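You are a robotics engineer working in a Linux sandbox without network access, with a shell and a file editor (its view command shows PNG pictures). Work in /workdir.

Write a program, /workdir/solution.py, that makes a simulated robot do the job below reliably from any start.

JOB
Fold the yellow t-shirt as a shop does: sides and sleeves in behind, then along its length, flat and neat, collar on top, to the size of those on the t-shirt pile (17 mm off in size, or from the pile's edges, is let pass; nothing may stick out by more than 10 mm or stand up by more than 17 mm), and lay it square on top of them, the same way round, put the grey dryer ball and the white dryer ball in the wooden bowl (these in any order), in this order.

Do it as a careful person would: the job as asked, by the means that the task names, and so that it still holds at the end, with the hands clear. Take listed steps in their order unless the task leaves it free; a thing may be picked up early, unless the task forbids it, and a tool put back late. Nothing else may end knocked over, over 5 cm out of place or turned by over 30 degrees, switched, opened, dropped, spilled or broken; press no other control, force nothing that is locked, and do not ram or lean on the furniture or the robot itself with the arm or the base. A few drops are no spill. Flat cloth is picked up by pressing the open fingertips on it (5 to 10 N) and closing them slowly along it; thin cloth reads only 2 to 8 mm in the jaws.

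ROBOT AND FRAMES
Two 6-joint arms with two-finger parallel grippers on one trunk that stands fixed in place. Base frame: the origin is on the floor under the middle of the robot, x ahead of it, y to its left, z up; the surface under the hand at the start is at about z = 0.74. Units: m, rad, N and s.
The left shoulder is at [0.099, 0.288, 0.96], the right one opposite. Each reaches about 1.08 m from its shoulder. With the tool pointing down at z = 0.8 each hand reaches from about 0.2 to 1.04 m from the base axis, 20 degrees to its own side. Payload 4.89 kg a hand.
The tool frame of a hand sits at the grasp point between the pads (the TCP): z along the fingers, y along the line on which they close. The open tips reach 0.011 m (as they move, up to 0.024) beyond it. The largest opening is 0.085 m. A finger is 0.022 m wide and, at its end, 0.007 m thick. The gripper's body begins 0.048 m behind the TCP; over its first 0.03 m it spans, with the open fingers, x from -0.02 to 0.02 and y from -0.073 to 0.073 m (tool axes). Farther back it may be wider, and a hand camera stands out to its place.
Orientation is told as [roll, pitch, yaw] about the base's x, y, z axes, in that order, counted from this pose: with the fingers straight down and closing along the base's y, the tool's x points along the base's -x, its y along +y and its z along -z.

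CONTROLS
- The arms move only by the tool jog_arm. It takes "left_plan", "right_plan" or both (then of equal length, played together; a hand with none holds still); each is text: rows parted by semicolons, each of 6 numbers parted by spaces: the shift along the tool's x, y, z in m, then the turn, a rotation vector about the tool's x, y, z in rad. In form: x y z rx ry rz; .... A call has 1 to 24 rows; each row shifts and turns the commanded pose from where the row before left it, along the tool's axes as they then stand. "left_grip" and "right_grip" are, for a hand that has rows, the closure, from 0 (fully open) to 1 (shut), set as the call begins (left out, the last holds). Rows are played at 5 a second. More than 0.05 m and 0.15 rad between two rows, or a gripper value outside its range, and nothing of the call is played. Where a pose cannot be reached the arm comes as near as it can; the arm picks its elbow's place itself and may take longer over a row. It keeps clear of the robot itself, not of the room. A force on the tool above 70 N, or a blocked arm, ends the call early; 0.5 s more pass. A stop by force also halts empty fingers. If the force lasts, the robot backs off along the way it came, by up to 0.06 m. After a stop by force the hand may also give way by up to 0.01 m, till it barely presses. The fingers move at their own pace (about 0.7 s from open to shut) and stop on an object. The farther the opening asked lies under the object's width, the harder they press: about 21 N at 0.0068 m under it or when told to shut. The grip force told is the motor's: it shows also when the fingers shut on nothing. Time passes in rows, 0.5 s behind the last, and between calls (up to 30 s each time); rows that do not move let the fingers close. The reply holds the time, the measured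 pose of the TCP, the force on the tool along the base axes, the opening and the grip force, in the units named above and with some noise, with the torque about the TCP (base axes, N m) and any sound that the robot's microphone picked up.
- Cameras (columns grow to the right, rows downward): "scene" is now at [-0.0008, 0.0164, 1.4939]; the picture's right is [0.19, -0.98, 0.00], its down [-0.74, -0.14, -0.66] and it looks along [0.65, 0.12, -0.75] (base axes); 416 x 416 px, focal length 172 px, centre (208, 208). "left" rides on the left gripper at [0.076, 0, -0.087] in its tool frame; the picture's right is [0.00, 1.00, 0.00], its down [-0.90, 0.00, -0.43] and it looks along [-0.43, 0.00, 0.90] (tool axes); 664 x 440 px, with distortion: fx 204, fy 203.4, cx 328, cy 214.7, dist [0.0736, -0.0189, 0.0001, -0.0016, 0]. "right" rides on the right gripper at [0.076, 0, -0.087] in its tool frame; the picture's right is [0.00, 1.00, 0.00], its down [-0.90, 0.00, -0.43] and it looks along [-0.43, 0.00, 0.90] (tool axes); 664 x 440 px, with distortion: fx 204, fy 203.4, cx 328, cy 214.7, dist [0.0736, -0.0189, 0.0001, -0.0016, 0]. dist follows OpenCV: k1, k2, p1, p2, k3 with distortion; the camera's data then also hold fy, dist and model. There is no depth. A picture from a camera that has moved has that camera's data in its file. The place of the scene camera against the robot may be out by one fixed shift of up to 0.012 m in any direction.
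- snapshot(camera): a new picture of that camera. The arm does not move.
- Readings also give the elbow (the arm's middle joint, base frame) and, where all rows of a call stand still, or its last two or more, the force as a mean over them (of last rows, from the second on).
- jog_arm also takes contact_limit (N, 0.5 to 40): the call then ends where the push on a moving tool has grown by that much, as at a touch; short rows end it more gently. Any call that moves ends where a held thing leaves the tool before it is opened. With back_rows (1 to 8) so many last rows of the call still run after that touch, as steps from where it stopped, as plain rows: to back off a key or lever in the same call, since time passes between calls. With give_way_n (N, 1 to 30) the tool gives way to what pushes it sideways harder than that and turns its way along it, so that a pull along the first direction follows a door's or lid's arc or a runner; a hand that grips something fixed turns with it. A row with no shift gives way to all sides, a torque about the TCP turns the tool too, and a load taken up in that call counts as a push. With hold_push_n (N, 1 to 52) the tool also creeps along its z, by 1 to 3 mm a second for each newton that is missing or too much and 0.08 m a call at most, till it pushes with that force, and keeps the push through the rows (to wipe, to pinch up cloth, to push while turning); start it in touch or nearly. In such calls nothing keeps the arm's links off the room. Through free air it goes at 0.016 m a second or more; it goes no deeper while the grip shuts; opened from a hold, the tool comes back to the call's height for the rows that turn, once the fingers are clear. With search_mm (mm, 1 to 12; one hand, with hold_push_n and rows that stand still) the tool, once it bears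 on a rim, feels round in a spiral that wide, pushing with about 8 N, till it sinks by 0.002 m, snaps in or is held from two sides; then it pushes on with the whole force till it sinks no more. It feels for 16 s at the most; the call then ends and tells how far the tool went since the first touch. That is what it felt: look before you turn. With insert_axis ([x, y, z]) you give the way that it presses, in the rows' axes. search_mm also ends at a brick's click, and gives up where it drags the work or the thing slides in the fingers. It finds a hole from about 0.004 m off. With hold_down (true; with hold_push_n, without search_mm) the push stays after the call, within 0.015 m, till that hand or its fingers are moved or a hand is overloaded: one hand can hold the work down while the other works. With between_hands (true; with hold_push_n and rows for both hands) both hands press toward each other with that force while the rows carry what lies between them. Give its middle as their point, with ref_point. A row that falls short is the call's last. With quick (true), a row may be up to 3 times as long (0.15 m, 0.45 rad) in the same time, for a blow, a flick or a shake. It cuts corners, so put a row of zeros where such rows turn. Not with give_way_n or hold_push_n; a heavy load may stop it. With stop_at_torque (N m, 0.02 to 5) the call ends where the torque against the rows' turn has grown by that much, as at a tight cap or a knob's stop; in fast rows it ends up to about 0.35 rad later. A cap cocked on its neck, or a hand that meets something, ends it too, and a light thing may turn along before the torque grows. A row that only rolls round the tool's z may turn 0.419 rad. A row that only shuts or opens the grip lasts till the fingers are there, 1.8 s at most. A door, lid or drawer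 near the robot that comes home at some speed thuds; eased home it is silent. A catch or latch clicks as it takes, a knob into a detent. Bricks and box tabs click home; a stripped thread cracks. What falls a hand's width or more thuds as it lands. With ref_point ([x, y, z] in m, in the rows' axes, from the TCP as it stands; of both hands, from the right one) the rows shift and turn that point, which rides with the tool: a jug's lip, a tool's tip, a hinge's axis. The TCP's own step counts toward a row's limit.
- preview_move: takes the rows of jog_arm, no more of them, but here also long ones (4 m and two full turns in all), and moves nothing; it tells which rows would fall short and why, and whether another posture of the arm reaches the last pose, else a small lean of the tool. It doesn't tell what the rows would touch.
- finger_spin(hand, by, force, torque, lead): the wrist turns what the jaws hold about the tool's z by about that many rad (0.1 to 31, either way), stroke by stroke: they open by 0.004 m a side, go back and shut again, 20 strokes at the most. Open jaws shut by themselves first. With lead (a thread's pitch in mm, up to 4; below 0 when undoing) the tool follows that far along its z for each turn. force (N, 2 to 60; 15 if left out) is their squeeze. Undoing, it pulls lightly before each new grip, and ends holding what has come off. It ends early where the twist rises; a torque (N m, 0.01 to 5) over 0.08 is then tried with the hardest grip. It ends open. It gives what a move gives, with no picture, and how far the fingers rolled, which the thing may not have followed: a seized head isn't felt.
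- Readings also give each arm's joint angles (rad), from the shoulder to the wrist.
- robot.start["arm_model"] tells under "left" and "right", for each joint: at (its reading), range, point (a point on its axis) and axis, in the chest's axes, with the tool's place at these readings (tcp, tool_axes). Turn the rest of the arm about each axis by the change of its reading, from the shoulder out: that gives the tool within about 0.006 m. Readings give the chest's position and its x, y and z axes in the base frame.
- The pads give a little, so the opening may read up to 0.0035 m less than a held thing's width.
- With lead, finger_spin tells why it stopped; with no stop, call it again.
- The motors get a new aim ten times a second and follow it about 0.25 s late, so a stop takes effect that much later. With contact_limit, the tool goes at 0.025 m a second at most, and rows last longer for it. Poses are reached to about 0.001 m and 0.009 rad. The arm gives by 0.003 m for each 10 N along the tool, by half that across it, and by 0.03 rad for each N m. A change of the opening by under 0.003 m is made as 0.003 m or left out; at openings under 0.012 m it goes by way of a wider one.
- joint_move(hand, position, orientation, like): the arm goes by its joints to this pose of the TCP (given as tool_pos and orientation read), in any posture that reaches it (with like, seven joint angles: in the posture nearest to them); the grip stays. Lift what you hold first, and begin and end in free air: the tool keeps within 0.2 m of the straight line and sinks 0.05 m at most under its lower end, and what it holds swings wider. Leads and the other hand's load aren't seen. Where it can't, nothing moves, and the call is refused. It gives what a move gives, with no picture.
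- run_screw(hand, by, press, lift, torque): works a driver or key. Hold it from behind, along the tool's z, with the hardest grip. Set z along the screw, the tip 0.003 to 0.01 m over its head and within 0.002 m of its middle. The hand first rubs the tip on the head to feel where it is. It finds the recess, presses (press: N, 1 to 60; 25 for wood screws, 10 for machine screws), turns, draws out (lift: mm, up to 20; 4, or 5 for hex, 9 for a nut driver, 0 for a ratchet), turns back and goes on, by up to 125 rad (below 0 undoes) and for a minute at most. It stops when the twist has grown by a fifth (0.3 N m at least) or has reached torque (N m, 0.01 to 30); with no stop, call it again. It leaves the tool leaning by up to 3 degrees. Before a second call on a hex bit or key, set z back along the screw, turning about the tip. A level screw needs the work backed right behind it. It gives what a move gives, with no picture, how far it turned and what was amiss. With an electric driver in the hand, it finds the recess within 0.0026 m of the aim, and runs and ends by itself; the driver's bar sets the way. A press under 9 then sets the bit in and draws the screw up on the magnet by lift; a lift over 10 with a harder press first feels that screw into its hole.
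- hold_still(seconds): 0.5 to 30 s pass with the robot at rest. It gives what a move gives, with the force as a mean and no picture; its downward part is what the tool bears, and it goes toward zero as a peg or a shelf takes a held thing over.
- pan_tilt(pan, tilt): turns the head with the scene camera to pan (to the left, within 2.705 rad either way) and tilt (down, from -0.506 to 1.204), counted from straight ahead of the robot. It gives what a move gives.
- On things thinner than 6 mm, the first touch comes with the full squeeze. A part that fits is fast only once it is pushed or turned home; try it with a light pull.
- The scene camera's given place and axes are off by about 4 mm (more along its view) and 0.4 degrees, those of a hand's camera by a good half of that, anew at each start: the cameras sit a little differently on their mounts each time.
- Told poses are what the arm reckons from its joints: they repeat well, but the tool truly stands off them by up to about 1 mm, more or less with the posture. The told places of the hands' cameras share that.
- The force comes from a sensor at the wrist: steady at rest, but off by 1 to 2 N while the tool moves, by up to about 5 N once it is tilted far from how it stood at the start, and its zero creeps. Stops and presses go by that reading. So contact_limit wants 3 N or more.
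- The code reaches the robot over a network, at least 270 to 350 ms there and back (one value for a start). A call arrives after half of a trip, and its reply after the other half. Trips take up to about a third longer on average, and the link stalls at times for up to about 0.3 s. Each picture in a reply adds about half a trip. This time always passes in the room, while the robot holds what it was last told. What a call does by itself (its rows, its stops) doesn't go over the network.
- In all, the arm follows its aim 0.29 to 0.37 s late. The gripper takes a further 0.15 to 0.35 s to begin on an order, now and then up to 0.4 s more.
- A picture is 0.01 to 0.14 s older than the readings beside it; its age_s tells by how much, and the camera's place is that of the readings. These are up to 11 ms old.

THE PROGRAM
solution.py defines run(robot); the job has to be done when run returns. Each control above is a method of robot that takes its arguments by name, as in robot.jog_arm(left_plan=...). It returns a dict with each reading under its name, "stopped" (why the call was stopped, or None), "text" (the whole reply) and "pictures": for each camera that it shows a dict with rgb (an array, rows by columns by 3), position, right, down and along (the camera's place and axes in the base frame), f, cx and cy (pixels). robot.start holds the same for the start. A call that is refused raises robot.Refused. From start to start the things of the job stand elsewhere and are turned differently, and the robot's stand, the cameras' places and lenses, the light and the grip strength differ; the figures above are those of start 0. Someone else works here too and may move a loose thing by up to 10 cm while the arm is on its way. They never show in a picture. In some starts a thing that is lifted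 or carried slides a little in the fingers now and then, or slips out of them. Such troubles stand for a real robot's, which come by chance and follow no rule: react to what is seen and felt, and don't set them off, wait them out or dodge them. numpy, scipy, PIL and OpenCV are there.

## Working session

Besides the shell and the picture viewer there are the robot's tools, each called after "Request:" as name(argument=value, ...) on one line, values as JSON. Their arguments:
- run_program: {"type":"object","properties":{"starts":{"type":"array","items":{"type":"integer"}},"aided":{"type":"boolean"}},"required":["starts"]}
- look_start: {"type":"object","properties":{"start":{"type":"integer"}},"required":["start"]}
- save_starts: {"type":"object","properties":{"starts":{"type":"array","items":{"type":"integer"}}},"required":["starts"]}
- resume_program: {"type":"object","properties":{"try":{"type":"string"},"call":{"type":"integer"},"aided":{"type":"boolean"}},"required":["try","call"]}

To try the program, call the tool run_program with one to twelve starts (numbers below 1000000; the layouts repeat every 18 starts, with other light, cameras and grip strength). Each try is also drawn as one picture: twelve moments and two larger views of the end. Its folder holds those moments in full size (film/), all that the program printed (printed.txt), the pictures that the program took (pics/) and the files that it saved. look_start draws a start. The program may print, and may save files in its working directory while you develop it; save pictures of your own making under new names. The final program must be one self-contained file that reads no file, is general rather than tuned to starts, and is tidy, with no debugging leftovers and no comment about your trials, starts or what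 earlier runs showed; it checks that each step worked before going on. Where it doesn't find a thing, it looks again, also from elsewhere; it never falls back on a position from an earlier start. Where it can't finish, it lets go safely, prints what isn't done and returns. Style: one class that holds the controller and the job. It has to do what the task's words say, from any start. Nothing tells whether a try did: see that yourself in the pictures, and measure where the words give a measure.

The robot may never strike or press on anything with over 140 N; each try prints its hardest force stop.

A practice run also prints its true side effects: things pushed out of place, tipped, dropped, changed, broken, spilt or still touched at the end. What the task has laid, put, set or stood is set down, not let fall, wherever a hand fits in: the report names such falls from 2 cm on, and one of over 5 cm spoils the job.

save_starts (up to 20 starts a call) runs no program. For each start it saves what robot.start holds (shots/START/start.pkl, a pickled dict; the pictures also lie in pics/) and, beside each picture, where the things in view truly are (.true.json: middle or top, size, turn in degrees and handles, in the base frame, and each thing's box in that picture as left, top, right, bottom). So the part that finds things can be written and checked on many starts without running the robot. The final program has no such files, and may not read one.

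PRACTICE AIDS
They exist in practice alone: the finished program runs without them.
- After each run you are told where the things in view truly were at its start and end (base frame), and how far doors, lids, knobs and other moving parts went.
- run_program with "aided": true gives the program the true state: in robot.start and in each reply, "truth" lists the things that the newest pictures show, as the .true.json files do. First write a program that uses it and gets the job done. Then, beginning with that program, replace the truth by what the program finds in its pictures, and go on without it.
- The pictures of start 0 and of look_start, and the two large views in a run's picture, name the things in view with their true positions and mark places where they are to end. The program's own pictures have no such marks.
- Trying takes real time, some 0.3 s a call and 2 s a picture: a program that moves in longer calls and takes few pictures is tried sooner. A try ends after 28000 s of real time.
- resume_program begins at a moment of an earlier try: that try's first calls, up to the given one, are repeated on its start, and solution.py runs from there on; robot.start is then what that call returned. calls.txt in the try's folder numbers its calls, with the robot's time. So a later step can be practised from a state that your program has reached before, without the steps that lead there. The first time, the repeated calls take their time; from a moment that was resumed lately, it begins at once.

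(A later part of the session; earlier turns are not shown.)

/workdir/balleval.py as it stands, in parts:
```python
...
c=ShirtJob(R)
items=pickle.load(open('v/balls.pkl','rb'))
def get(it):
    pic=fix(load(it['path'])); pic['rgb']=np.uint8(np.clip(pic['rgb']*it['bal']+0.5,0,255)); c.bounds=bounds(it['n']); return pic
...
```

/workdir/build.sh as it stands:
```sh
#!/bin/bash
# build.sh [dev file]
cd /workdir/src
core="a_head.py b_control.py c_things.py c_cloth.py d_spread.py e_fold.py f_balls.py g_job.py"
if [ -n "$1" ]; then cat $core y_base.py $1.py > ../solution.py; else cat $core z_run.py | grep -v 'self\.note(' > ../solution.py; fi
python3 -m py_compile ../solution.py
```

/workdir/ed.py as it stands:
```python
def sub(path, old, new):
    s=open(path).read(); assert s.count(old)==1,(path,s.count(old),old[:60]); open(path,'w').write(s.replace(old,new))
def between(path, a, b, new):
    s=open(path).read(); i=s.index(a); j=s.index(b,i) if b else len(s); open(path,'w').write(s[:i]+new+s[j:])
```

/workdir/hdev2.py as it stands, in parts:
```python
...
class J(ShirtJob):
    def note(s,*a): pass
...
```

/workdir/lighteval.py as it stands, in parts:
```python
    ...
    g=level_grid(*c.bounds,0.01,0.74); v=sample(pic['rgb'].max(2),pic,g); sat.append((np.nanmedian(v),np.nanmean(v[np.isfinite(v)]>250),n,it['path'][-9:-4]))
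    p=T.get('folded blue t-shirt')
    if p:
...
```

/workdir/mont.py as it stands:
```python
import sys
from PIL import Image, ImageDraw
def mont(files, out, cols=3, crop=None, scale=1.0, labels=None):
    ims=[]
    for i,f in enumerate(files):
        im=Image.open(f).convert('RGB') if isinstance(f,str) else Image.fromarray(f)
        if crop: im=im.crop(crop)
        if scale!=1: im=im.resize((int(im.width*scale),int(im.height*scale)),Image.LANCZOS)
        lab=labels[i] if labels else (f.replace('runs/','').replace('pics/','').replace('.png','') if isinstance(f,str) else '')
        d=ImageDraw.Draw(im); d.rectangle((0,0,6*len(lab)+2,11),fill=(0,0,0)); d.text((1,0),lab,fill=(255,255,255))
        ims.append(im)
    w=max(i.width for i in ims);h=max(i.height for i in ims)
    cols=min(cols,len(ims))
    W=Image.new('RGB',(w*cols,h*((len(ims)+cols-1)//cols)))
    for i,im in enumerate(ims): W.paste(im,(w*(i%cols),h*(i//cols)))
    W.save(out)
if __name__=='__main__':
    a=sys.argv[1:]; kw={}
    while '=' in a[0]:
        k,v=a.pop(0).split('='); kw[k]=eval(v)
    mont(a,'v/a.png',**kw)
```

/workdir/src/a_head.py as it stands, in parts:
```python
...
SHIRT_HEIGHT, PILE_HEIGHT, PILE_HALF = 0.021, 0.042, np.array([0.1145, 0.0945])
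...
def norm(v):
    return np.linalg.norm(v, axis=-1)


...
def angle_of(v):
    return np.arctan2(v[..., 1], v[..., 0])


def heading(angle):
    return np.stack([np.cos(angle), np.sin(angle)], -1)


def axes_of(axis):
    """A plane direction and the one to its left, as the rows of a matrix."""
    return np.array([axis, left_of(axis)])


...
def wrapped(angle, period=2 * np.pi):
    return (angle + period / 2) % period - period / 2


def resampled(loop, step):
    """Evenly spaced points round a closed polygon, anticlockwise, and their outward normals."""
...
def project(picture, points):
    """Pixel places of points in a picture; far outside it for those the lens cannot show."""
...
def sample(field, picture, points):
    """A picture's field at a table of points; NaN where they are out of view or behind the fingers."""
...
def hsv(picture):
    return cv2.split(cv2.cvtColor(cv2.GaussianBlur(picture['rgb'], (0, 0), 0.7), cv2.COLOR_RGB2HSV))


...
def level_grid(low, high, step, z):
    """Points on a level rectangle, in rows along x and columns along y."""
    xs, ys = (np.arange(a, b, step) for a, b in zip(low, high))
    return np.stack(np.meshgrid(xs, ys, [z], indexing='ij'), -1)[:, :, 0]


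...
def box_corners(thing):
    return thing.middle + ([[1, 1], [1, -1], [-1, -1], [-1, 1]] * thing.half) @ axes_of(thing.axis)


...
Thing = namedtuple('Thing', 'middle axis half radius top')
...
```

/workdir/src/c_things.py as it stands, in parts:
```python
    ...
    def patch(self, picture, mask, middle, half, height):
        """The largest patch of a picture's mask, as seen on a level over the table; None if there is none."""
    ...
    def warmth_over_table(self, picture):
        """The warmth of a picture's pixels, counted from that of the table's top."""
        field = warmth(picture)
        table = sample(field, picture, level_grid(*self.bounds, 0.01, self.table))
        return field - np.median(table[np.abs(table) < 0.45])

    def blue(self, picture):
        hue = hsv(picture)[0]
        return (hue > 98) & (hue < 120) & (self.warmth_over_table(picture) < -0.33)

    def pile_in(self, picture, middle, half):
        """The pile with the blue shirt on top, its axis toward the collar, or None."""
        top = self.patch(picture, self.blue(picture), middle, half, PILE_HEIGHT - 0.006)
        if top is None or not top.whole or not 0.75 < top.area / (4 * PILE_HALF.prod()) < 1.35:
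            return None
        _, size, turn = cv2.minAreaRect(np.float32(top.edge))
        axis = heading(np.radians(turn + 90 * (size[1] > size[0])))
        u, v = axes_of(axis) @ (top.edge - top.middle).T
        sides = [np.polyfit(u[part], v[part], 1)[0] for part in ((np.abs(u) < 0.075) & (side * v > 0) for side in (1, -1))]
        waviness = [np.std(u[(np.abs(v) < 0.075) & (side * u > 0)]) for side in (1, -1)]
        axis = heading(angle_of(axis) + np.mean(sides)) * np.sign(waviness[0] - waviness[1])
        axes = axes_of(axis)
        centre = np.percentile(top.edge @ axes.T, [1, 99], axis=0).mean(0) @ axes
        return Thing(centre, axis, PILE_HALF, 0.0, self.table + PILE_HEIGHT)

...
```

```bash
cd /workdir; export OMP_NUM_THREADS=1 OPENBLAS_NUM_THREADS=1; ./build.sh y_exp; cat balleval.py | head -60; grep -n "pile'\].axis\|pile.axis" src/*.py
```

```text
import pickle,sys,collections
exec(open('balldata.py').read().split('items=[]')[0])
from mont import mont
class R: start=pickle.load(open('shots/17/start.pkl','rb'))
c=ShirtJob(R)
items=pickle.load(open('v/balls.pkl','rb'))
def get(it):
    pic=fix(load(it['path'])); pic['rgb']=np.uint8(np.clip(pic['rgb']*it['bal']+0.5,0,255)); c.bounds=bounds(it['n']); return pic
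def visible(pic,b):
    if b[2]>0.768: return False
    P=b+0.04*np.vstack([np.eye(3)[:2],-np.eye(3)[:2]]); uv=project(pic,P)
    return ((uv[:,0]>60)&(uv[:,0]<604)&(uv[:,1]>3)&(uv[:,1]<pic['cy']+0.16*pic['f'])).all() and norm(b-pic['position'])<0.72
def one(i):
    it=items[i]; pic=get(it); vis=[b for b in it['balls'] if visible(pic,b) and norm(b[:2]-it['bowl'])>0.08]
    if not vis: return []
    found=c.balls_in(pic,np.mean(vis,0)[:2],0.45); out=[]
    for b in vis:
        e=min([norm(f.middle-b[:2]) for f in found]+[1]); out.append((i,'hit' if e<0.02 else 'miss',e,b,norm(b-pic['position'])))
    known=it['balls']+[np.r_[b,0.765] for b in LAY[it['n']%18][4]]
    for f in found:
        if min(norm(f.middle-b[:2]) for b in known)>0.03: out.append((i,'false',0,np.r_[f.middle,0.765],0))
    return out
def pick():
    per=collections.defaultdict(list)
    for i,it in enumerate(items):
        pic=fix(json.load(open(it['path'][:-4]+'.json'))) if 0 else None
        per[it['n'],it['kind']].append(i)
    return [i for (n,k),v in per.items() for i in (v if len(v)<=40 or n==109 else [v[j] for j in np.linspace(0,len(v)-1,40).astype(int)])]
if __name__=='__main__':
    from multiprocessing import Pool
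    res=[r for rs in Pool(2).map(one,pick(),8) for r in rs]
    print(collections.Counter(r[1] for r in res))
    for lo,hi in ((0,0.3),(0.3,1)):
        e=np.array([r[2] for r in res if r[1]=='hit' and lo<r[4]<hi]); print(lo,hi,len(e),np.percentile(e,[50,90,99,100]).round(4))
    ims=[];Ls=[]
    for r in [r for r in res if r[1]=='miss'][:48]+[r for r in res if r[1]=='false'][:36]:
        pic=get(items[r[0]]); u,v=project(pic,r[3]).astype(int); im=cv2.copyMakeBorder(pic['rgb'],50,50,50,50,0)[v:v+100,u:u+100]
        if im.shape[:2]==(100,100): ims.append(cv2.resize(im,None,fx=1.5,fy=1.5)); Ls.append('%s %d #%d'%(r[1],items[r[0]]['n'],r[0]))
    if ims: mont(ims,'v/a.png',cols=12,labels=Ls)
src/c_things.py:100:        box = self.box_of(shirt, pile.axis)[0]
src/e_fold.py:135:        ends, steps = pile.middle + own @ axes_of(pile.axis), (0.03, 0.04, 0.04, 0.04, 0.03, 0.02)
src/e_fold.py:139:                stations = self.lay_stations(held, ends, pile.axis, 0.2, drag, -0.3, PILE_HEIGHT)
src/e_fold.py:144:                yield 10 * rank, pinches, stations + self.leave_stations(stations[-1], pile.axis, 0.04, 0.07)
src/e_fold.py:160:        along = (shirt.edge - pile.middle) @ pile.axis
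src/e_fold.py:161:        parts = [(-(along.max() + along.min()) / 2, np.ptp(along) / 2, -pile.axis, pile.middle, JAW)]
src/e_fold.py:162:        for at, out in itertools.product((along.min() + 0.035, along.max() - 0.06), np.outer([1, -1], left_of(pile.axis))):
src/e_fold.py:163:            place = pile.middle + at * pile.axis
src/e_fold.py:168:            flush = max(half, np.abs(axes_of(pile.axis) @ out) @ PACKET / 2 - 0.002)
src/e_fold.py:174:                self.note('NUDGE off %.4f half %.4f' % (off, half), out.round(1), ((place - pile.middle) @ pile.axis).round(2))
src/e_fold.py:214:        box = self.box_of(self.see_shirt(box_corners(pile), 0.05), pile.axis)[0]
src/e_fold.py:219:            box, stray = self.box_of(shirt, pile.axis)
src/e_fold.py:226:        seen = (shirt.edge - pile.middle) @ axes_of(pile.axis).T
src/y_exp.py:12:        pile = self.things['pile']; seen = (shirt.edge - pile.middle) @ axes_of(pile.axis).T; beyond = np.array([seen.max(0), -seen.min(0)]) - PACKET / 2
src/y_exp.py:13:        self.note('beyond far,left / near,right', np.round(beyond, 4).tolist(), 'size', beyond.sum(0).round(4), 'pile', pile.middle.round(4), np.degrees(angle_of(pile.axis)).round(1))
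```

```bash
cd /workdir; export OMP_NUM_THREADS=1 OPENBLAS_NUM_THREADS=1; cat > piledir.py <<'E'
exec(open('balleval.py').read().split("if __name__")[0])
def inview(pic,P):
    uv=project(pic,P); return ((uv[:,0]>5)&(uv[:,0]<659)&(uv[:,1]>2)&(uv[:,1]<pic['cy']+0.15*pic['f'])).all()
print(collections.Counter(it['kind'] for it in items))
yaws=[]
for it in items:
    if it['kind']=='start':
        for t in it['things']:
            if t['name']=='folded blue t-shirt': yaws.append((it['n']%18,round(t['yaw']+90)))
print(sorted(set(yaws)))
ims=[];Ls=[]
for i,it in enumerate(items):
    if it['kind']=='start':
        T={t['name']:t for t in it['things']}; p=T.get('folded blue t-shirt')
        if not p: continue
        m=np.array(p['centre'][:2]); a=heading(np.radians(p['yaw']+90))
        pic=get(it)
        if not inview(pic,np.c_[box_corners(Thing(m,a,PILE_HALF+0.012,0,0)),np.full(4,0.776)]): continue
        g=level_grid(m-0.16,m+0.16,0.0012,0.776)
        im=np.dstack([np.nan_to_num(sample(f,pic,g)) for f in cv2.split(pic['rgb'])]).astype(np.uint8).copy()
        top=c.patch(pic,c.blue(pic),m,0.3,PILE_HEIGHT-0.006)
        for e in top.edge:
            r,cc=((e-(m-0.16))/0.0012).astype(int); cv2.circle(im,(int(cc),int(r)),0,(255,0,0),-1)
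        ims.append(im); Ls.append(str(it['n']))
mont(ims,'v/a.png',cols=6,labels=Ls)
E
python3 piledir.py
```

```text
Counter({'run': 2441, 'start': 196})
[(0, 0), (1, 6), (2, 6), (3, 2), (4, -4), (6, 4), (7, 12), (8, 10), (9, -9), (10, -2), (11, 0), (12, 0), (13, 2), (14, -4), (15, 1), (16, 0), (17, -3)]
```

View /workdir/v/a.png

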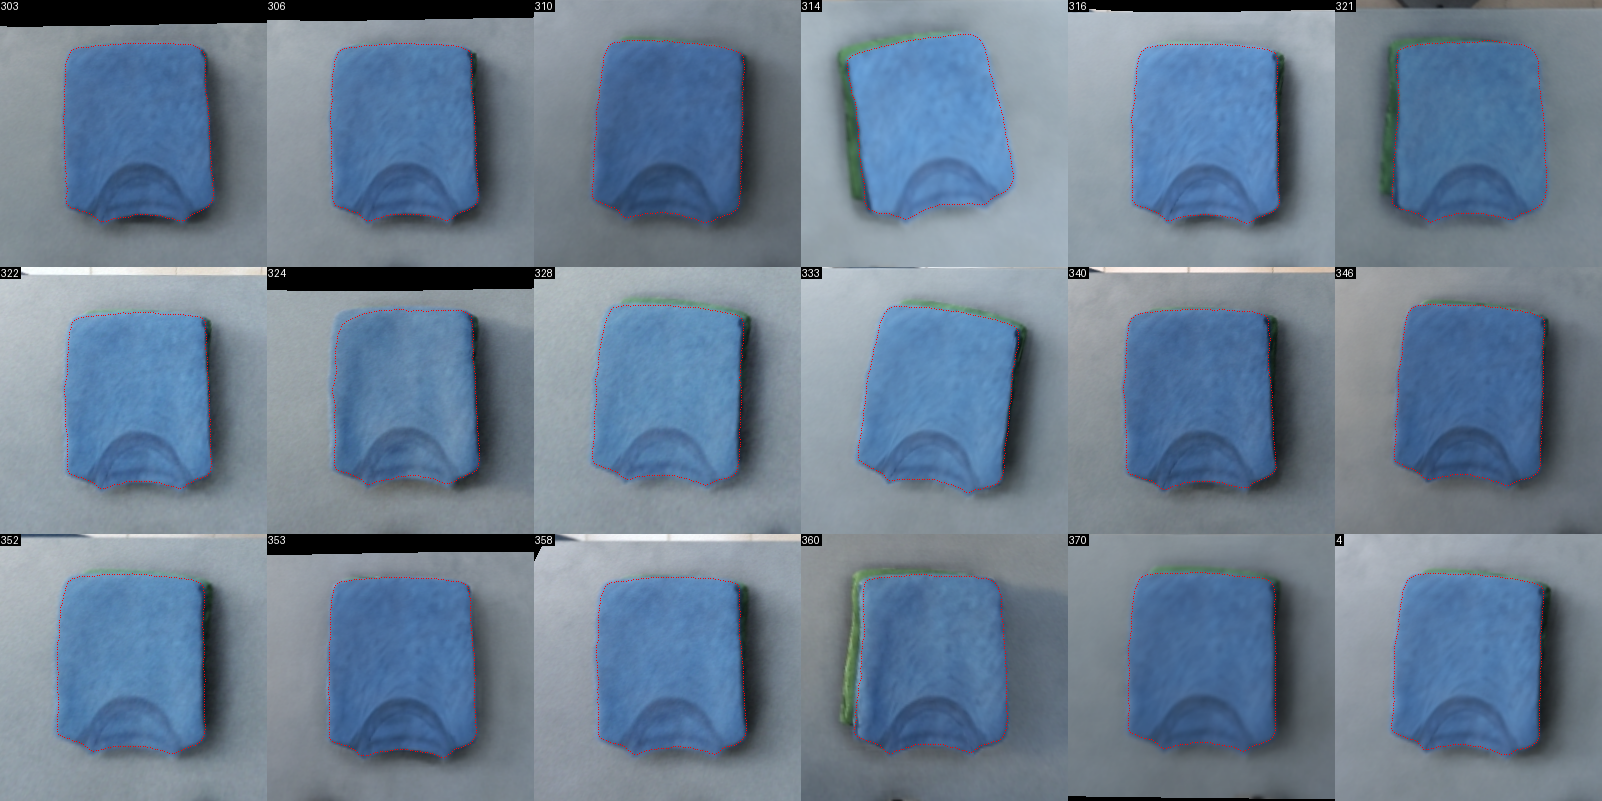

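```bash
cd /workdir; export OMP_NUM_THREADS=1 OPENBLAS_NUM_THREADS=1; cat > piledir2.py <<'E'
exec(open('balleval.py').read().split("if __name__")[0])
def inview(pic,P):
    uv=project(pic,P); return ((uv[:,0]>5)&(uv[:,0]<659)&(uv[:,1]>2)&(uv[:,1]<pic['cy']+0.15*pic['f'])).all()
P={}
for it in items:
    if it['kind']=='start':
        for t in it['things']:
            if t['name']=='folded blue t-shirt': P[it['n']%18]=(np.array(t['centre'][:2]),heading(np.radians(t['yaw']+90)))
P[5]=(np.array([0.667,-0.133]),heading(np.radians(11)))
def one(i):
    it=items[i]; m,a=P[it['n']%18]; pic=get(it)
    if not inview(pic,np.c_[box_corners(Thing(m,a,PILE_HALF+0.012,0,0)),np.full(4,0.776)]): return None
    top=c.patch(pic,c.blue(pic),m,0.3,PILE_HEIGHT-0.006)
    if top is None or not top.whole or not 0.75<top.area/(4*PILE_HALF.prod())<1.35 or norm(top.middle-m)>0.02: return None
    u,v=axes_of(a)@(top.edge-top.middle).T
    wav=[np.std(u[(np.abs(v)<0.075)&(s*u>0)]) for s in (1,-1)]
    notch=[s*(u[(np.abs(np.abs(v)-0.05)<0.01)&(s*u>0)].mean()-u[(np.abs(v)<0.025)&(s*u>0)].mean()) for s in (1,-1)]
    W=c.warmth_over_table(pic); own=level_grid(-PILE_HALF+0.008,PILE_HALF-0.008,0.004,0)[...,:2]
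    g=np.dstack([m+own@axes_of(a),np.full(own.shape[:2],0.776)]); w=sample(W,pic,g)
    t=sample(W,pic,level_grid(*(c.bounds+[[0.03],[-0.03]]),0.01,0.74)); G=level_grid(*(c.bounds+[[0.03],[-0.03]]),0.01,0.74)
    ringpts=np.c_[np.vstack([m+(resampled(box_corners(Thing(0*m,a,PILE_HALF+d,0,0)),0.004)[0]) for d in (0.03,0.04)]),]
    rw=sample(W,pic,np.c_[ringpts,np.full(len(ringpts),0.74)][None])
    return it['n'],i,norm(np.r_[m,0.78]-pic['position']),(wav[0]-wav[1])*1000,(notch[0]-notch[1])*1000,np.nanpercentile(w,50),np.nanpercentile(w,95),np.nanpercentile(rw,15),top.area/(4*PILE_HALF.prod())
from multiprocessing import Pool
R=np.array([r for r in Pool(2).map(one,range(len(items)),16) if r]); np.set_printoptions(suppress=True,precision=2,linewidth=150)
print(len(R)); print(np.percentile(R[:,2:],[0,1,5,50,95,99,100],axis=0))
print(R[np.argsort(R[:,3])[:8]]); print(R[np.argsort(R[:,4])[:8]]); print(R[np.argsort(-R[:,5])[:8]]); print(R[np.argsort(R[:,7])[:8]])
E
time python3 piledir2.py
```

```text
543
[[  0.32 -13.18  -2.    -0.7   -0.37  -0.42   0.78]
 [  0.32  -0.37   4.07  -0.7   -0.35  -0.31   0.79]
 [  0.32   1.11   4.53  -0.66  -0.33  -0.16   0.8 ]
 [  0.56   1.92   6.08  -0.59  -0.19  -0.02   0.83]
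 [  0.8    2.4    7.65  -0.51  -0.02   0.     0.85]
 [  0.91   2.66   8.31  -0.45   0.02   0.01   0.85]
 [  0.91   2.78  18.84  -0.43   0.11   0.01   0.86]]
[[ 139.   2586.      0.87  -13.18   18.84   -0.53    0.     -0.04    0.8 ]
 [ 139.   2591.      0.87  -11.73   16.81   -0.53   -0.01   -0.05    0.8 ]
 [  13.    250.      0.61   -5.62   -2.     -0.63   -0.     -0.01    0.84]
 [  13.    247.      0.32   -4.32   -1.2    -0.64    0.01   -0.01    0.84]
 [   7.   1657.      0.32   -2.79    2.2    -0.7    -0.01   -0.06    0.83]
 [   5.   1453.      0.59   -0.39    4.09   -0.6    -0.12    0.      0.84]
 [   5.   1443.      0.59   -0.34    5.13   -0.6    -0.13    0.01    0.84]
 [ 324.     73.      0.46   -0.2     8.23   -0.43   -0.02   -0.07    0.78]]
[[  13.    250.      0.61   -5.62   -2.     -0.63   -0.     -0.01    0.84]
 [  13.    247.      0.32   -4.32   -1.2    -0.64    0.01   -0.01    0.84]
 [   7.   1657.      0.32   -2.79    2.2    -0.7    -0.01   -0.06    0.83]
 [   3.    540.      0.53    2.18    4.     -0.53   -0.11   -0.02    0.81]
 [   1.   1696.      0.59    2.21    4.04   -0.65   -0.3    -0.02    0.85]
 [  13.   1768.      0.76    0.8     4.05   -0.56   -0.06   -0.02    0.83]
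 [   5.   1453.      0.59   -0.39    4.09   -0.6    -0.12    0.      0.84]
 [   8.   1138.      0.64    2.28    4.16   -0.61   -0.24   -0.03    0.83]]
[[ 324.     73.      0.46   -0.2     8.23   -0.43   -0.02   -0.07    0.78]
 [   0.    882.      0.8     1.19    6.     -0.45   -0.19   -0.03    0.82]
 [   0.    196.      0.8     1.19    6.     -0.45   -0.19   -0.03    0.82]
 [ 119.   2374.      0.86    0.73    6.28   -0.45   -0.3    -0.4     0.84]
 [  15.    965.      0.8     1.42    5.21   -0.45   -0.27   -0.14    0.82]
 [   0.    210.      0.8     1.47    5.92   -0.45   -0.19   -0.03    0.82]
 [   0.    636.      0.8     1.47    5.92   -0.45   -0.19   -0.03    0.82]
 [  15.    697.      0.8     1.05    5.92   -0.46   -0.27   -0.14    0.82]]
[[ 110.   2219.      0.91    1.26    5.81   -0.48   -0.08   -0.42    0.84]
 [ 119.   2374.      0.86    0.73    6.28   -0.45   -0.3    -0.4     0.84]
 [   2.    769.      0.59    2.25    5.52   -0.55   -0.28   -0.35    0.83]
 [   2.   1873.      0.59    2.13    5.4    -0.55   -0.27   -0.35    0.83]
 [   2.    521.      0.59    1.96    6.49   -0.55   -0.28   -0.35    0.83]
 [  11.    913.      0.55    1.89    5.52   -0.56   -0.29   -0.31    0.84]
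 [   2.   1839.      0.91    0.78    6.01   -0.5    -0.15   -0.3     0.84]
 [   2.    761.      0.91    1.7     5.5    -0.5    -0.15   -0.3     0.84]]
real	0m25.794s
user	0m41.095s
sys	0m8.954s
```

```bash
cd /workdir; export OMP_NUM_THREADS=1 OPENBLAS_NUM_THREADS=1; cat > piledir3.py <<'E'
exec(open('piledir2.py').read().split("def one")[0])
ims=[];Ls=[]
for i in (2586,250,247,1657,73,882,2374,2219,769,913,965,1453):
    it=items[i]; m,a=P[it['n']%18]; pic=get(it)
    g=level_grid(m-0.2,m+0.2,0.0015,0.776)
    im=np.dstack([np.nan_to_num(sample(f,pic,g)) for f in cv2.split(pic['rgb'])]).astype(np.uint8).copy()
    top=c.patch(pic,c.blue(pic),m,0.3,PILE_HEIGHT-0.006)
    for e in top.edge:
        r,cc=((e-(m-0.2))/0.0015).astype(int); cv2.circle(im,(int(cc),int(r)),0,(255,0,0),-1)
    ims.append(im); Ls.append('%d #%d'%(it['n'],i))
mont(ims,'v/a.png',cols=6,labels=Ls)
E
python3 piledir3.py; grep -n "self.blue\|PILE_HALF =" src/*.py
```

```text
src/a_head.py:22:SHIRT_HEIGHT, PILE_HEIGHT, PILE_HALF = 0.021, 0.042, np.array([0.1145, 0.0945])
src/c_things.py:81:        top = self.patch(picture, self.blue(picture), middle, half, PILE_HEIGHT - 0.006)
src/e_fold.py:228:        if self.patch(shirt.picture, self.blue(shirt.picture), pile.middle, 0.3, PILE_HEIGHT):
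```

View /workdir/v/a.png

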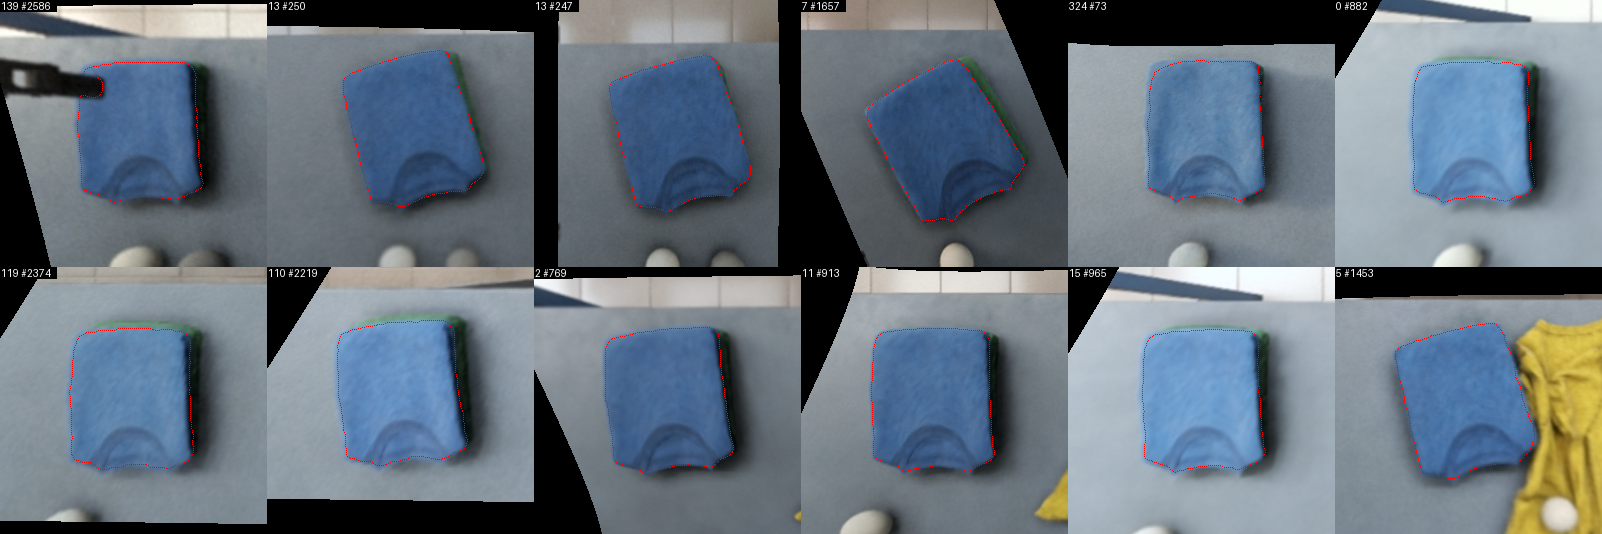

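```bash
cd /workdir; export OMP_NUM_THREADS=1 OPENBLAS_NUM_THREADS=1; cat > piledir4.py <<'E'
exec(open('piledir2.py').read().split("def one")[0])
def one(i):
    it=items[i]; m,a=P[it['n']%18]; pic=get(it)
    if not inview(pic,np.c_[box_corners(Thing(m,a,PILE_HALF+0.012,0,0)),np.full(4,0.776)]): return None
    f=c.pile_in(pic,m,0.4)
    if not f: return it['n'],i,0,99,99,99
    if it['n']%18 in (5,7,13) and it['kind']!='start': return it['n'],i,0,88,88,np.degrees(angle_of(f.axis))
    return it['n'],i,norm(np.r_[m,0.78]-pic['position']),*((axes_of(a)@(f.middle-m))*1000),np.degrees(wrapped(angle_of(f.axis)-angle_of(a)))
from multiprocessing import Pool
R=np.array([r for r in Pool(2).map(one,range(len(items)),16) if r]); np.set_printoptions(suppress=True,precision=2,linewidth=150)
print(len(R),(R[:,3]==99).sum()); S=R[R[:,3]==88]; print('slid',len(S),S[:,5].min(),S[:,5].max()); R=R[(R[:,3]!=99)&(R[:,3]!=88)]
for lo,hi in ((0,0.45),(0.45,1)):
    Q=R[(R[:,2]>lo)&(R[:,2]<hi)]; print(len(Q)); print(np.percentile(Q[:,3:],[0,5,50,95,100],axis=0))
print(R[R[:,1]==73])
E
python3 piledir4.py
python3 - <<'E'
from ed import *
sub('src/c_things.py','''    def blue(self, picture):
        hue = hsv(picture)[0]
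        return (hue > 98) & (hue < 120) & (self.warmth_over_table(picture) < -0.33)
''','''    def blue_patch(self, picture, middle, half):
        """The patch of the blue shirt, its edge a little over half way from the table's colour to its own, or None."""
        hue, warm, limit = hsv(picture)[0], self.warmth_over_table(picture), -0.3
        for _ in range(2):
            top = self.patch(picture, (hue > 98) & (hue < 120) & (warm < limit), middle, half, PILE_HEIGHT - 0.006)
            if top is None:
                return None
            limit = 0.56 * np.nanmedian(sample(warm, picture, top.points[None]))
        return top
''')
sub('src/c_things.py','''        top = self.patch(picture, self.blue(picture), middle, half, PILE_HEIGHT - 0.006)
        if top is None or not top.whole or not 0.75 <''','''        top = self.blue_patch(picture, middle, half)
        if top is None or not top.whole or not 0.72 <''')
sub('src/c_things.py','''        waviness = [np.std(u[(np.abs(v) < 0.075) & (side * u > 0)]) for side in (1, -1)]
        axis = heading(angle_of(axis) + np.mean(sides)) * np.sign(waviness[0] - waviness[1])
''','''        neck, shoulders = (sum(np.median(u[part & (end * u > 0)]) for end in (1, -1))
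                           for part in (np.abs(v) < 0.025, np.abs(np.abs(v) - 0.05) < 0.01))
        axis = heading(angle_of(axis) + np.mean(sides)) * (1 if neck < shoulders else -1)
''')
sub('src/c_things.py','''"""The pile with the blue shirt on top, its axis toward the collar, or None."""''','''"""The pile with the blue shirt on top, its axis toward the end that the neck makes a notch in, or None."""''')
sub('src/e_fold.py','self.patch(shirt.picture, self.blue(shirt.picture), pile.middle, 0.3, PILE_HEIGHT)','self.blue_patch(shirt.picture, pile.middle, 0.3)')
E
./build.sh y_exp; python3 piledir4.py; sed -n 150,232p src/e_fold.py
```

```text
871 312
slid 148 -0.6390530480878224 178.85833097339005
72
[[-7.58 -3.83  0.27]
 [-4.63 -1.69  0.5 ]
 [-1.01  1.57  1.01]
 [ 1.69  3.95  1.46]
 [ 3.13  5.96  1.87]]
339
[[ -11.25   -5.21 -178.96]
 [  -5.52   -2.99    0.3 ]
 [  -1.31    1.78    0.97]
 [   3.24    8.75    1.59]
 [   7.45   13.34    2.03]]
[[ 324.     73.      0.46   -4.49    6.19 -178.96]]
871 312
slid 148 -2.1273670003970544 30.360514189646768
72
[[-7.65 -2.98  0.11]
 [-4.78 -1.74  0.46]
 [-1.01  1.52  1.01]
 [ 1.74  3.96  1.43]
 [ 3.14  5.96  1.95]]
339
[[-10.68  -5.    -0.81]
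 [ -5.54  -3.04   0.33]
 [ -1.27   1.78   0.98]
 [  3.21   8.38   1.61]
 [  7.28  12.96   2.02]]
[[324.    73.     0.46  -4.43   5.04   1.61]]
        self.see('pile', 0.17)
        nearer = [y for y in (-0.44, -0.36, -0.28) if y > self.things['pile'].middle[1] + 0.03]
        while not self.persist(packet, lambda seen: self.plan_transfer(seen, box)):
            if not nearer:
                raise Halted('the pile is out of reach')
            self.slide('pile', self.pile_at(min(nearer.pop(0), box.middle[1] - 2 * PILE_HALF[1] - 0.045)))

    def nudge(self, shirt):
        """Push in a side or the folded end of the shirt where it lies most off the pile. False if there is no need or way."""
        pile = self.things['pile']
        along = (shirt.edge - pile.middle) @ pile.axis
        parts = [(-(along.max() + along.min()) / 2, np.ptp(along) / 2, -pile.axis, pile.middle, JAW)]
        for at, out in itertools.product((along.min() + 0.035, along.max() - 0.06), np.outer([1, -1], left_of(pile.axis))):
            place = pile.middle + at * pile.axis
            edges = [(self.edge_along(shirt, place, way) - place) @ out for way in (out, -out)]
            parts.append((np.mean(edges), np.ptp(edges) / 2, out, place, 0.03))
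        self.note('offs', np.round([part[0] for part in parts], 4))
        for off, half, out, place, opening in sorted(parts, key=lambda part: -part[0]):
            flush = max(half, np.abs(axes_of(pile.axis) @ out) @ PACKET / 2 - 0.002)
            line = [(half + off + 0.035, 0.09, 0.1), (half + off + 0.035, -0.003, 0.03), (flush + 0.009, -0.003, 0.015),
                    (flush + 0.04, -0.001, 0.02), (flush + 0.045, 0.09, 0.04)]
            strokes = [[(place + far * out, PILE_HEIGHT + height, left_of(out), lean * out, step)
                        for far, height, step in line] for lean in (0.0, 0.15, -0.2, -0.35)]
            if 0.0065 < half + off - flush < 0.04 and self.follow(strokes, opening, contact_limit=12) is not None:
                self.note('NUDGE off %.4f half %.4f' % (off, half), out.round(1), ((place - pile.middle) @ pile.axis).round(2))
                return True
        return False

    def square_up(self):
        """Nudge the shirt till it lies square on the pile; returns its outline."""
        for nudges_left in (2, 1, 0):
            shirt = self.see_shirt(box_corners(self.things['pile']), 0.05)
            if not nudges_left or not self.nudge(shirt):
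                return shirt

    def pat(self, place, line):
        """Press a place of the shirt on the pile down with the shut fingers."""
        levels = [(0.09, 0.1), (0.04, 0.03), (0.001, 0.01), (0.04, 0.02), (0.09, 0.04)]
        self.follow([[(place, PILE_HEIGHT + height, line, lean, step) for height, step in levels] for lean in LEANS[:37]],
                    0.0, contact_limit=12)

    def height_over_pile(self, shirt, box):
        """How far the shirt on the pile rises at most, and where, by matching its grain in a second picture."""
        hand = shirt.picture['hand']
        aside = (self.aim[hand] + np.r_[step * self.frame[hand][1][:, 1], 0, 0, 0] for step in (0.09, -0.09))
        if not any(self.reach(hand, pose, JAW) for pose in aside):
            raise Halted('no camera can be brought over the pile')
        pictures = shirt.picture, self.picture(hand)
        grains = [grain(picture) for picture in pictures]
        grid = level_grid(0.004 - box.half, box.half - 0.004, CELL, 0)[..., :2] @ axes_of(box.axis) + box.middle
        match = []
        for millimetres in range(64):
            points = np.dstack([grid, np.full(grid.shape[:2], self.table + PILE_HEIGHT + millimetres / 1000)])
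            first, second = (np.nan_to_num(sample(field, picture, points)) for field, picture in zip(grains, pictures))
            match.append(cv2.GaussianBlur(first * second, (0, 0), 0.007 / CELL))
        heights = cv2.medianBlur(np.uint8(np.argmax(match, 0) * (np.max(match, 0) > 0.2)), 11) / 1000
        return heights.max(), grid[heights == heights.max()][0]

    def finish_on_pile(self):
        """Pat and square the shirt. Halts unless it is then true to the pile's size and edges, collar on top and flat.

        The corners of the folded end, which spring up, are patted first, and then whatever still stands highest.
        """
        pile = self.things['pile']
        box = self.box_of(self.see_shirt(box_corners(pile), 0.05), pile.axis)[0]
        for corner in box_corners(box._replace(half=box.half - [0.025, 0.02]))[2:]:
            self.pat(corner, box.axis)
        for pats_left in (2, 1, 0):
            shirt = self.square_up()
            box, stray = self.box_of(shirt, pile.axis)
            height, peak = self.height_over_pile(shirt, box)
            self.note('HEIGHT', height)
            if not pats_left or height < SHIRT_HEIGHT + 0.014:
                break
            axes, inner = axes_of(box.axis), box.half - 0.02
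            self.pat(box.middle + np.clip(axes @ (peak - box.middle), -inner, inner) @ axes, box.axis)
        seen = (shirt.edge - pile.middle) @ axes_of(pile.axis).T
        beyond = np.array([seen.max(0), -seen.min(0)]) - PACKET / 2
        if self.blue_patch(shirt.picture, pile.middle, 0.3):
            raise Halted('the shirt does not cover the pile')
        self.demand(np.abs([*beyond, beyond.sum(0)]).max(), 0.013, 'the shirt is not true to the pile')
        self.demand(max(stray, self.collar_misfit(shirt, box)), 0.007, 'something sticks out of the folded shirt')
        self.demand(height, SHIRT_HEIGHT + 0.02, 'the folded shirt is not flat')
```

```bash
cd /workdir; export OMP_NUM_THREADS=1 OPENBLAS_NUM_THREADS=1; python3 mock.py "range(18)" 2>&1 | tail -24; ./build.sh; python3 -c "import solution; print('ok')"; grep -c "note(" solution.py; awk 'length>125' solution.py | wc -l; mkdir -p old/v027; cp -r src solution.py old/v027/
```

```text
0 [0.33 0.02] [0.31 0.06] t 331 cpu 8 pics 35 l0.01/0.1s lr0.03/0.1s rl0.03/0.7s rl-3.55/0.3s lr0.14/0.1s lr0.02/0.2s rl0.05/0.1s lr0.02/0.2s F F F F F F F balls [0.028 0.024] 
1 [0.3 0. ] [0.28 0.  ] t 307 cpu 8 pics 33 l0.01/0.1s lr0.03/0.1s rl0.03/0.9s rl-3.57/0.3s rl0.06/0.2s lr0.06/0.1s rl0.05/0.1s lr1.24/0.3s F F F F F NOFOLLOW F balls [0.028 0.024] 
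2 [0.47 0.  ] [0.45 0.  ] t 334 cpu 8 pics 35 l0.13/0.1s lr0.03/0.1s rl0.03/0.3s rl-2.32/0.3s lr0.12/0.1s rl0.22/0.3s rl0.05/0.1s lr0.25/0.2s F F F F F F F balls [0.028 0.024] 
3 [ 0.3  -0.06] [ 0.28 -0.01] t 290 cpu 7 pics 32 l0.01/0.1s lr0.03/0.2s rl0.03/0.5s rl-3.57/0.3s rl0.05/0.2s lr0.07/0.1s rl0.05/0.1s lr0.84/0.2s F F F F F NOFOLLOW F balls [0.027 0.024] 
4 [0.43 0.  ] [0.41 0.  ] t 316 cpu 7 pics 34 l0.06/0.1s lr0.03/0.1s rl0.03/0.3s rl-3.01/0.3s lr0.10/0.1s rl0.17/0.2s rl0.05/0.1s lr0.37/0.2s F F F F F F F balls [0.027 0.024] 
5 [0.51 0.01] [0.49 0.02] t 396 cpu 8 pics 42 F <pile -0.35> l0.16/0.1s lr0.10/0.2s rl0.09/0.3s rl-1.43/0.3s lr0.17/0.1s rl0.40/0.3s rl0.05/0.1s lr0.17/0.2s F F F F F F F F <pile -0.13> balls [0.028 0.023] 
6 [ 0.3  -0.05] [0.28 0.01] t 307 cpu 8 pics 33 l0.01/0.1s lr0.03/0.1s rl0.03/0.5s rl-3.57/0.3s rl0.07/0.2s lr0.05/0.1s rl0.05/0.1s lr10.75/0.4s F F F NOFOLLOW F F NOFOLLOW F balls [0.027 0.025] 
7 [ 0.3  -0.16] [ 0.28 -0.08] t 340 cpu 9 pics 41 F <bowl 0.19> l0.23/0.2s lr0.03/0.1s rl0.02/0.6s rl-3.57/0.3s rl0.02/0.1s lr0.18/0.1s rl0.02/0.1s FAIL/0.4s F <pile -0.44> lr0.36/0.3s F F F F F F F F <bowl 0.04> F <pile -0.77> balls [0.027 0.025] 
8 [0.39 0.  ] [0.31 0.07] t 299 cpu 7 pics 33 l0.01/0.1s lr0.03/0.1s rl0.02/0.3s rl-3.55/0.3s lr0.15/0.1s lr0.02/0.2s rl0.02/0.1s lr0.02/0.2s F F F F F F F balls [0.028 0.024] 
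9 [ 0.48 -0.04] [0.46 0.  ] t 334 cpu 7 pics 34 l0.15/0.1s lr0.05/0.2s rl0.05/0.3s rl-2.15/0.3s lr0.16/0.1s rl0.22/0.2s rl0.05/0.1s lr0.81/0.2s F F F F F F F balls [0.028 0.024] 
10 [0.43 0.  ] [0.41 0.  ] t 316 cpu 7 pics 34 l0.06/0.1s lr0.03/0.1s rl0.03/0.3s rl-3.01/0.3s lr0.09/0.1s rl0.17/0.2s rl0.05/0.1s lr0.49/0.2s F F F F F F F balls [0.029 0.023] 
11 [0.43 0.  ] [0.41 0.  ] t 333 cpu 7 pics 35 l0.06/0.1s lr0.03/0.1s rl0.03/0.3s rl-3.01/0.3s lr0.10/0.1s rl0.17/0.2s rl0.05/0.1s lr0.05/0.1s F F F F F F F balls [0.028 0.024] 
12 [0.32 0.  ] [0.3 0. ] t 332 cpu 8 pics 35 l0.01/0.1s lr0.03/0.1s rl0.03/0.9s rl-3.57/0.2s rl0.06/0.2s lr0.06/0.1s rl0.05/0.1s lr0.03/0.2s F F F F F F F balls [0.028 0.024] 
13 [ 0.48 -0.16] [ 0.46 -0.08] t 347 cpu 9 pics 41 F <bowl 0.19> r0.43/0.2s lr0.15/0.2s rl0.14/0.9s rl-2.12/0.3s rl0.38/0.1s rl0.57/0.1s rl0.05/0.1s FAIL/0.4s F <pile -0.44> lr0.27/0.2s F F F F F F F F <bowl 0.02> F <pile -0.81> balls [0.027 0.024] 
14 [0.47 0.  ] [0.45 0.  ] t 334 cpu 7 pics 35 l0.13/0.2s lr0.03/0.1s rl0.03/0.3s rl-2.32/0.3s lr0.12/0.1s rl0.22/0.2s rl0.05/0.1s lr0.64/0.2s F F F F F F F balls [0.027 0.025] 
15 [0.35 0.  ] [0.3  0.06] t 332 cpu 7 pics 35 l0.01/0.1s lr0.03/0.1s rl0.03/0.4s rl-3.57/0.3s lr0.15/0.1s lr0.02/0.2s rl0.05/0.1s lr0.02/0.2s F F F F F F F balls [0.028 0.023] 
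16 [0.41 0.  ] [0.36 0.06] t 332 cpu 8 pics 35 l0.02/0.1s lr0.03/0.1s rl0.03/0.3s rl-3.39/0.3s lr0.14/0.1s lr0.02/0.2s rl0.05/0.2s lr0.02/0.2s F F F F F F F balls [0.027 0.024] 
17 [0.57 0.01] [0.55 0.04] t 317 cpu 8 pics 33 l0.39/0.1s lr0.94/0.2s rl0.95/0.3s rl1.20/1.0s lr0.49/0.1s rl1.32/0.1s rl0.05/0.1s lr0.64/0.2s F F F F F F F balls [0.028 0.023] 
ok
0
1
```

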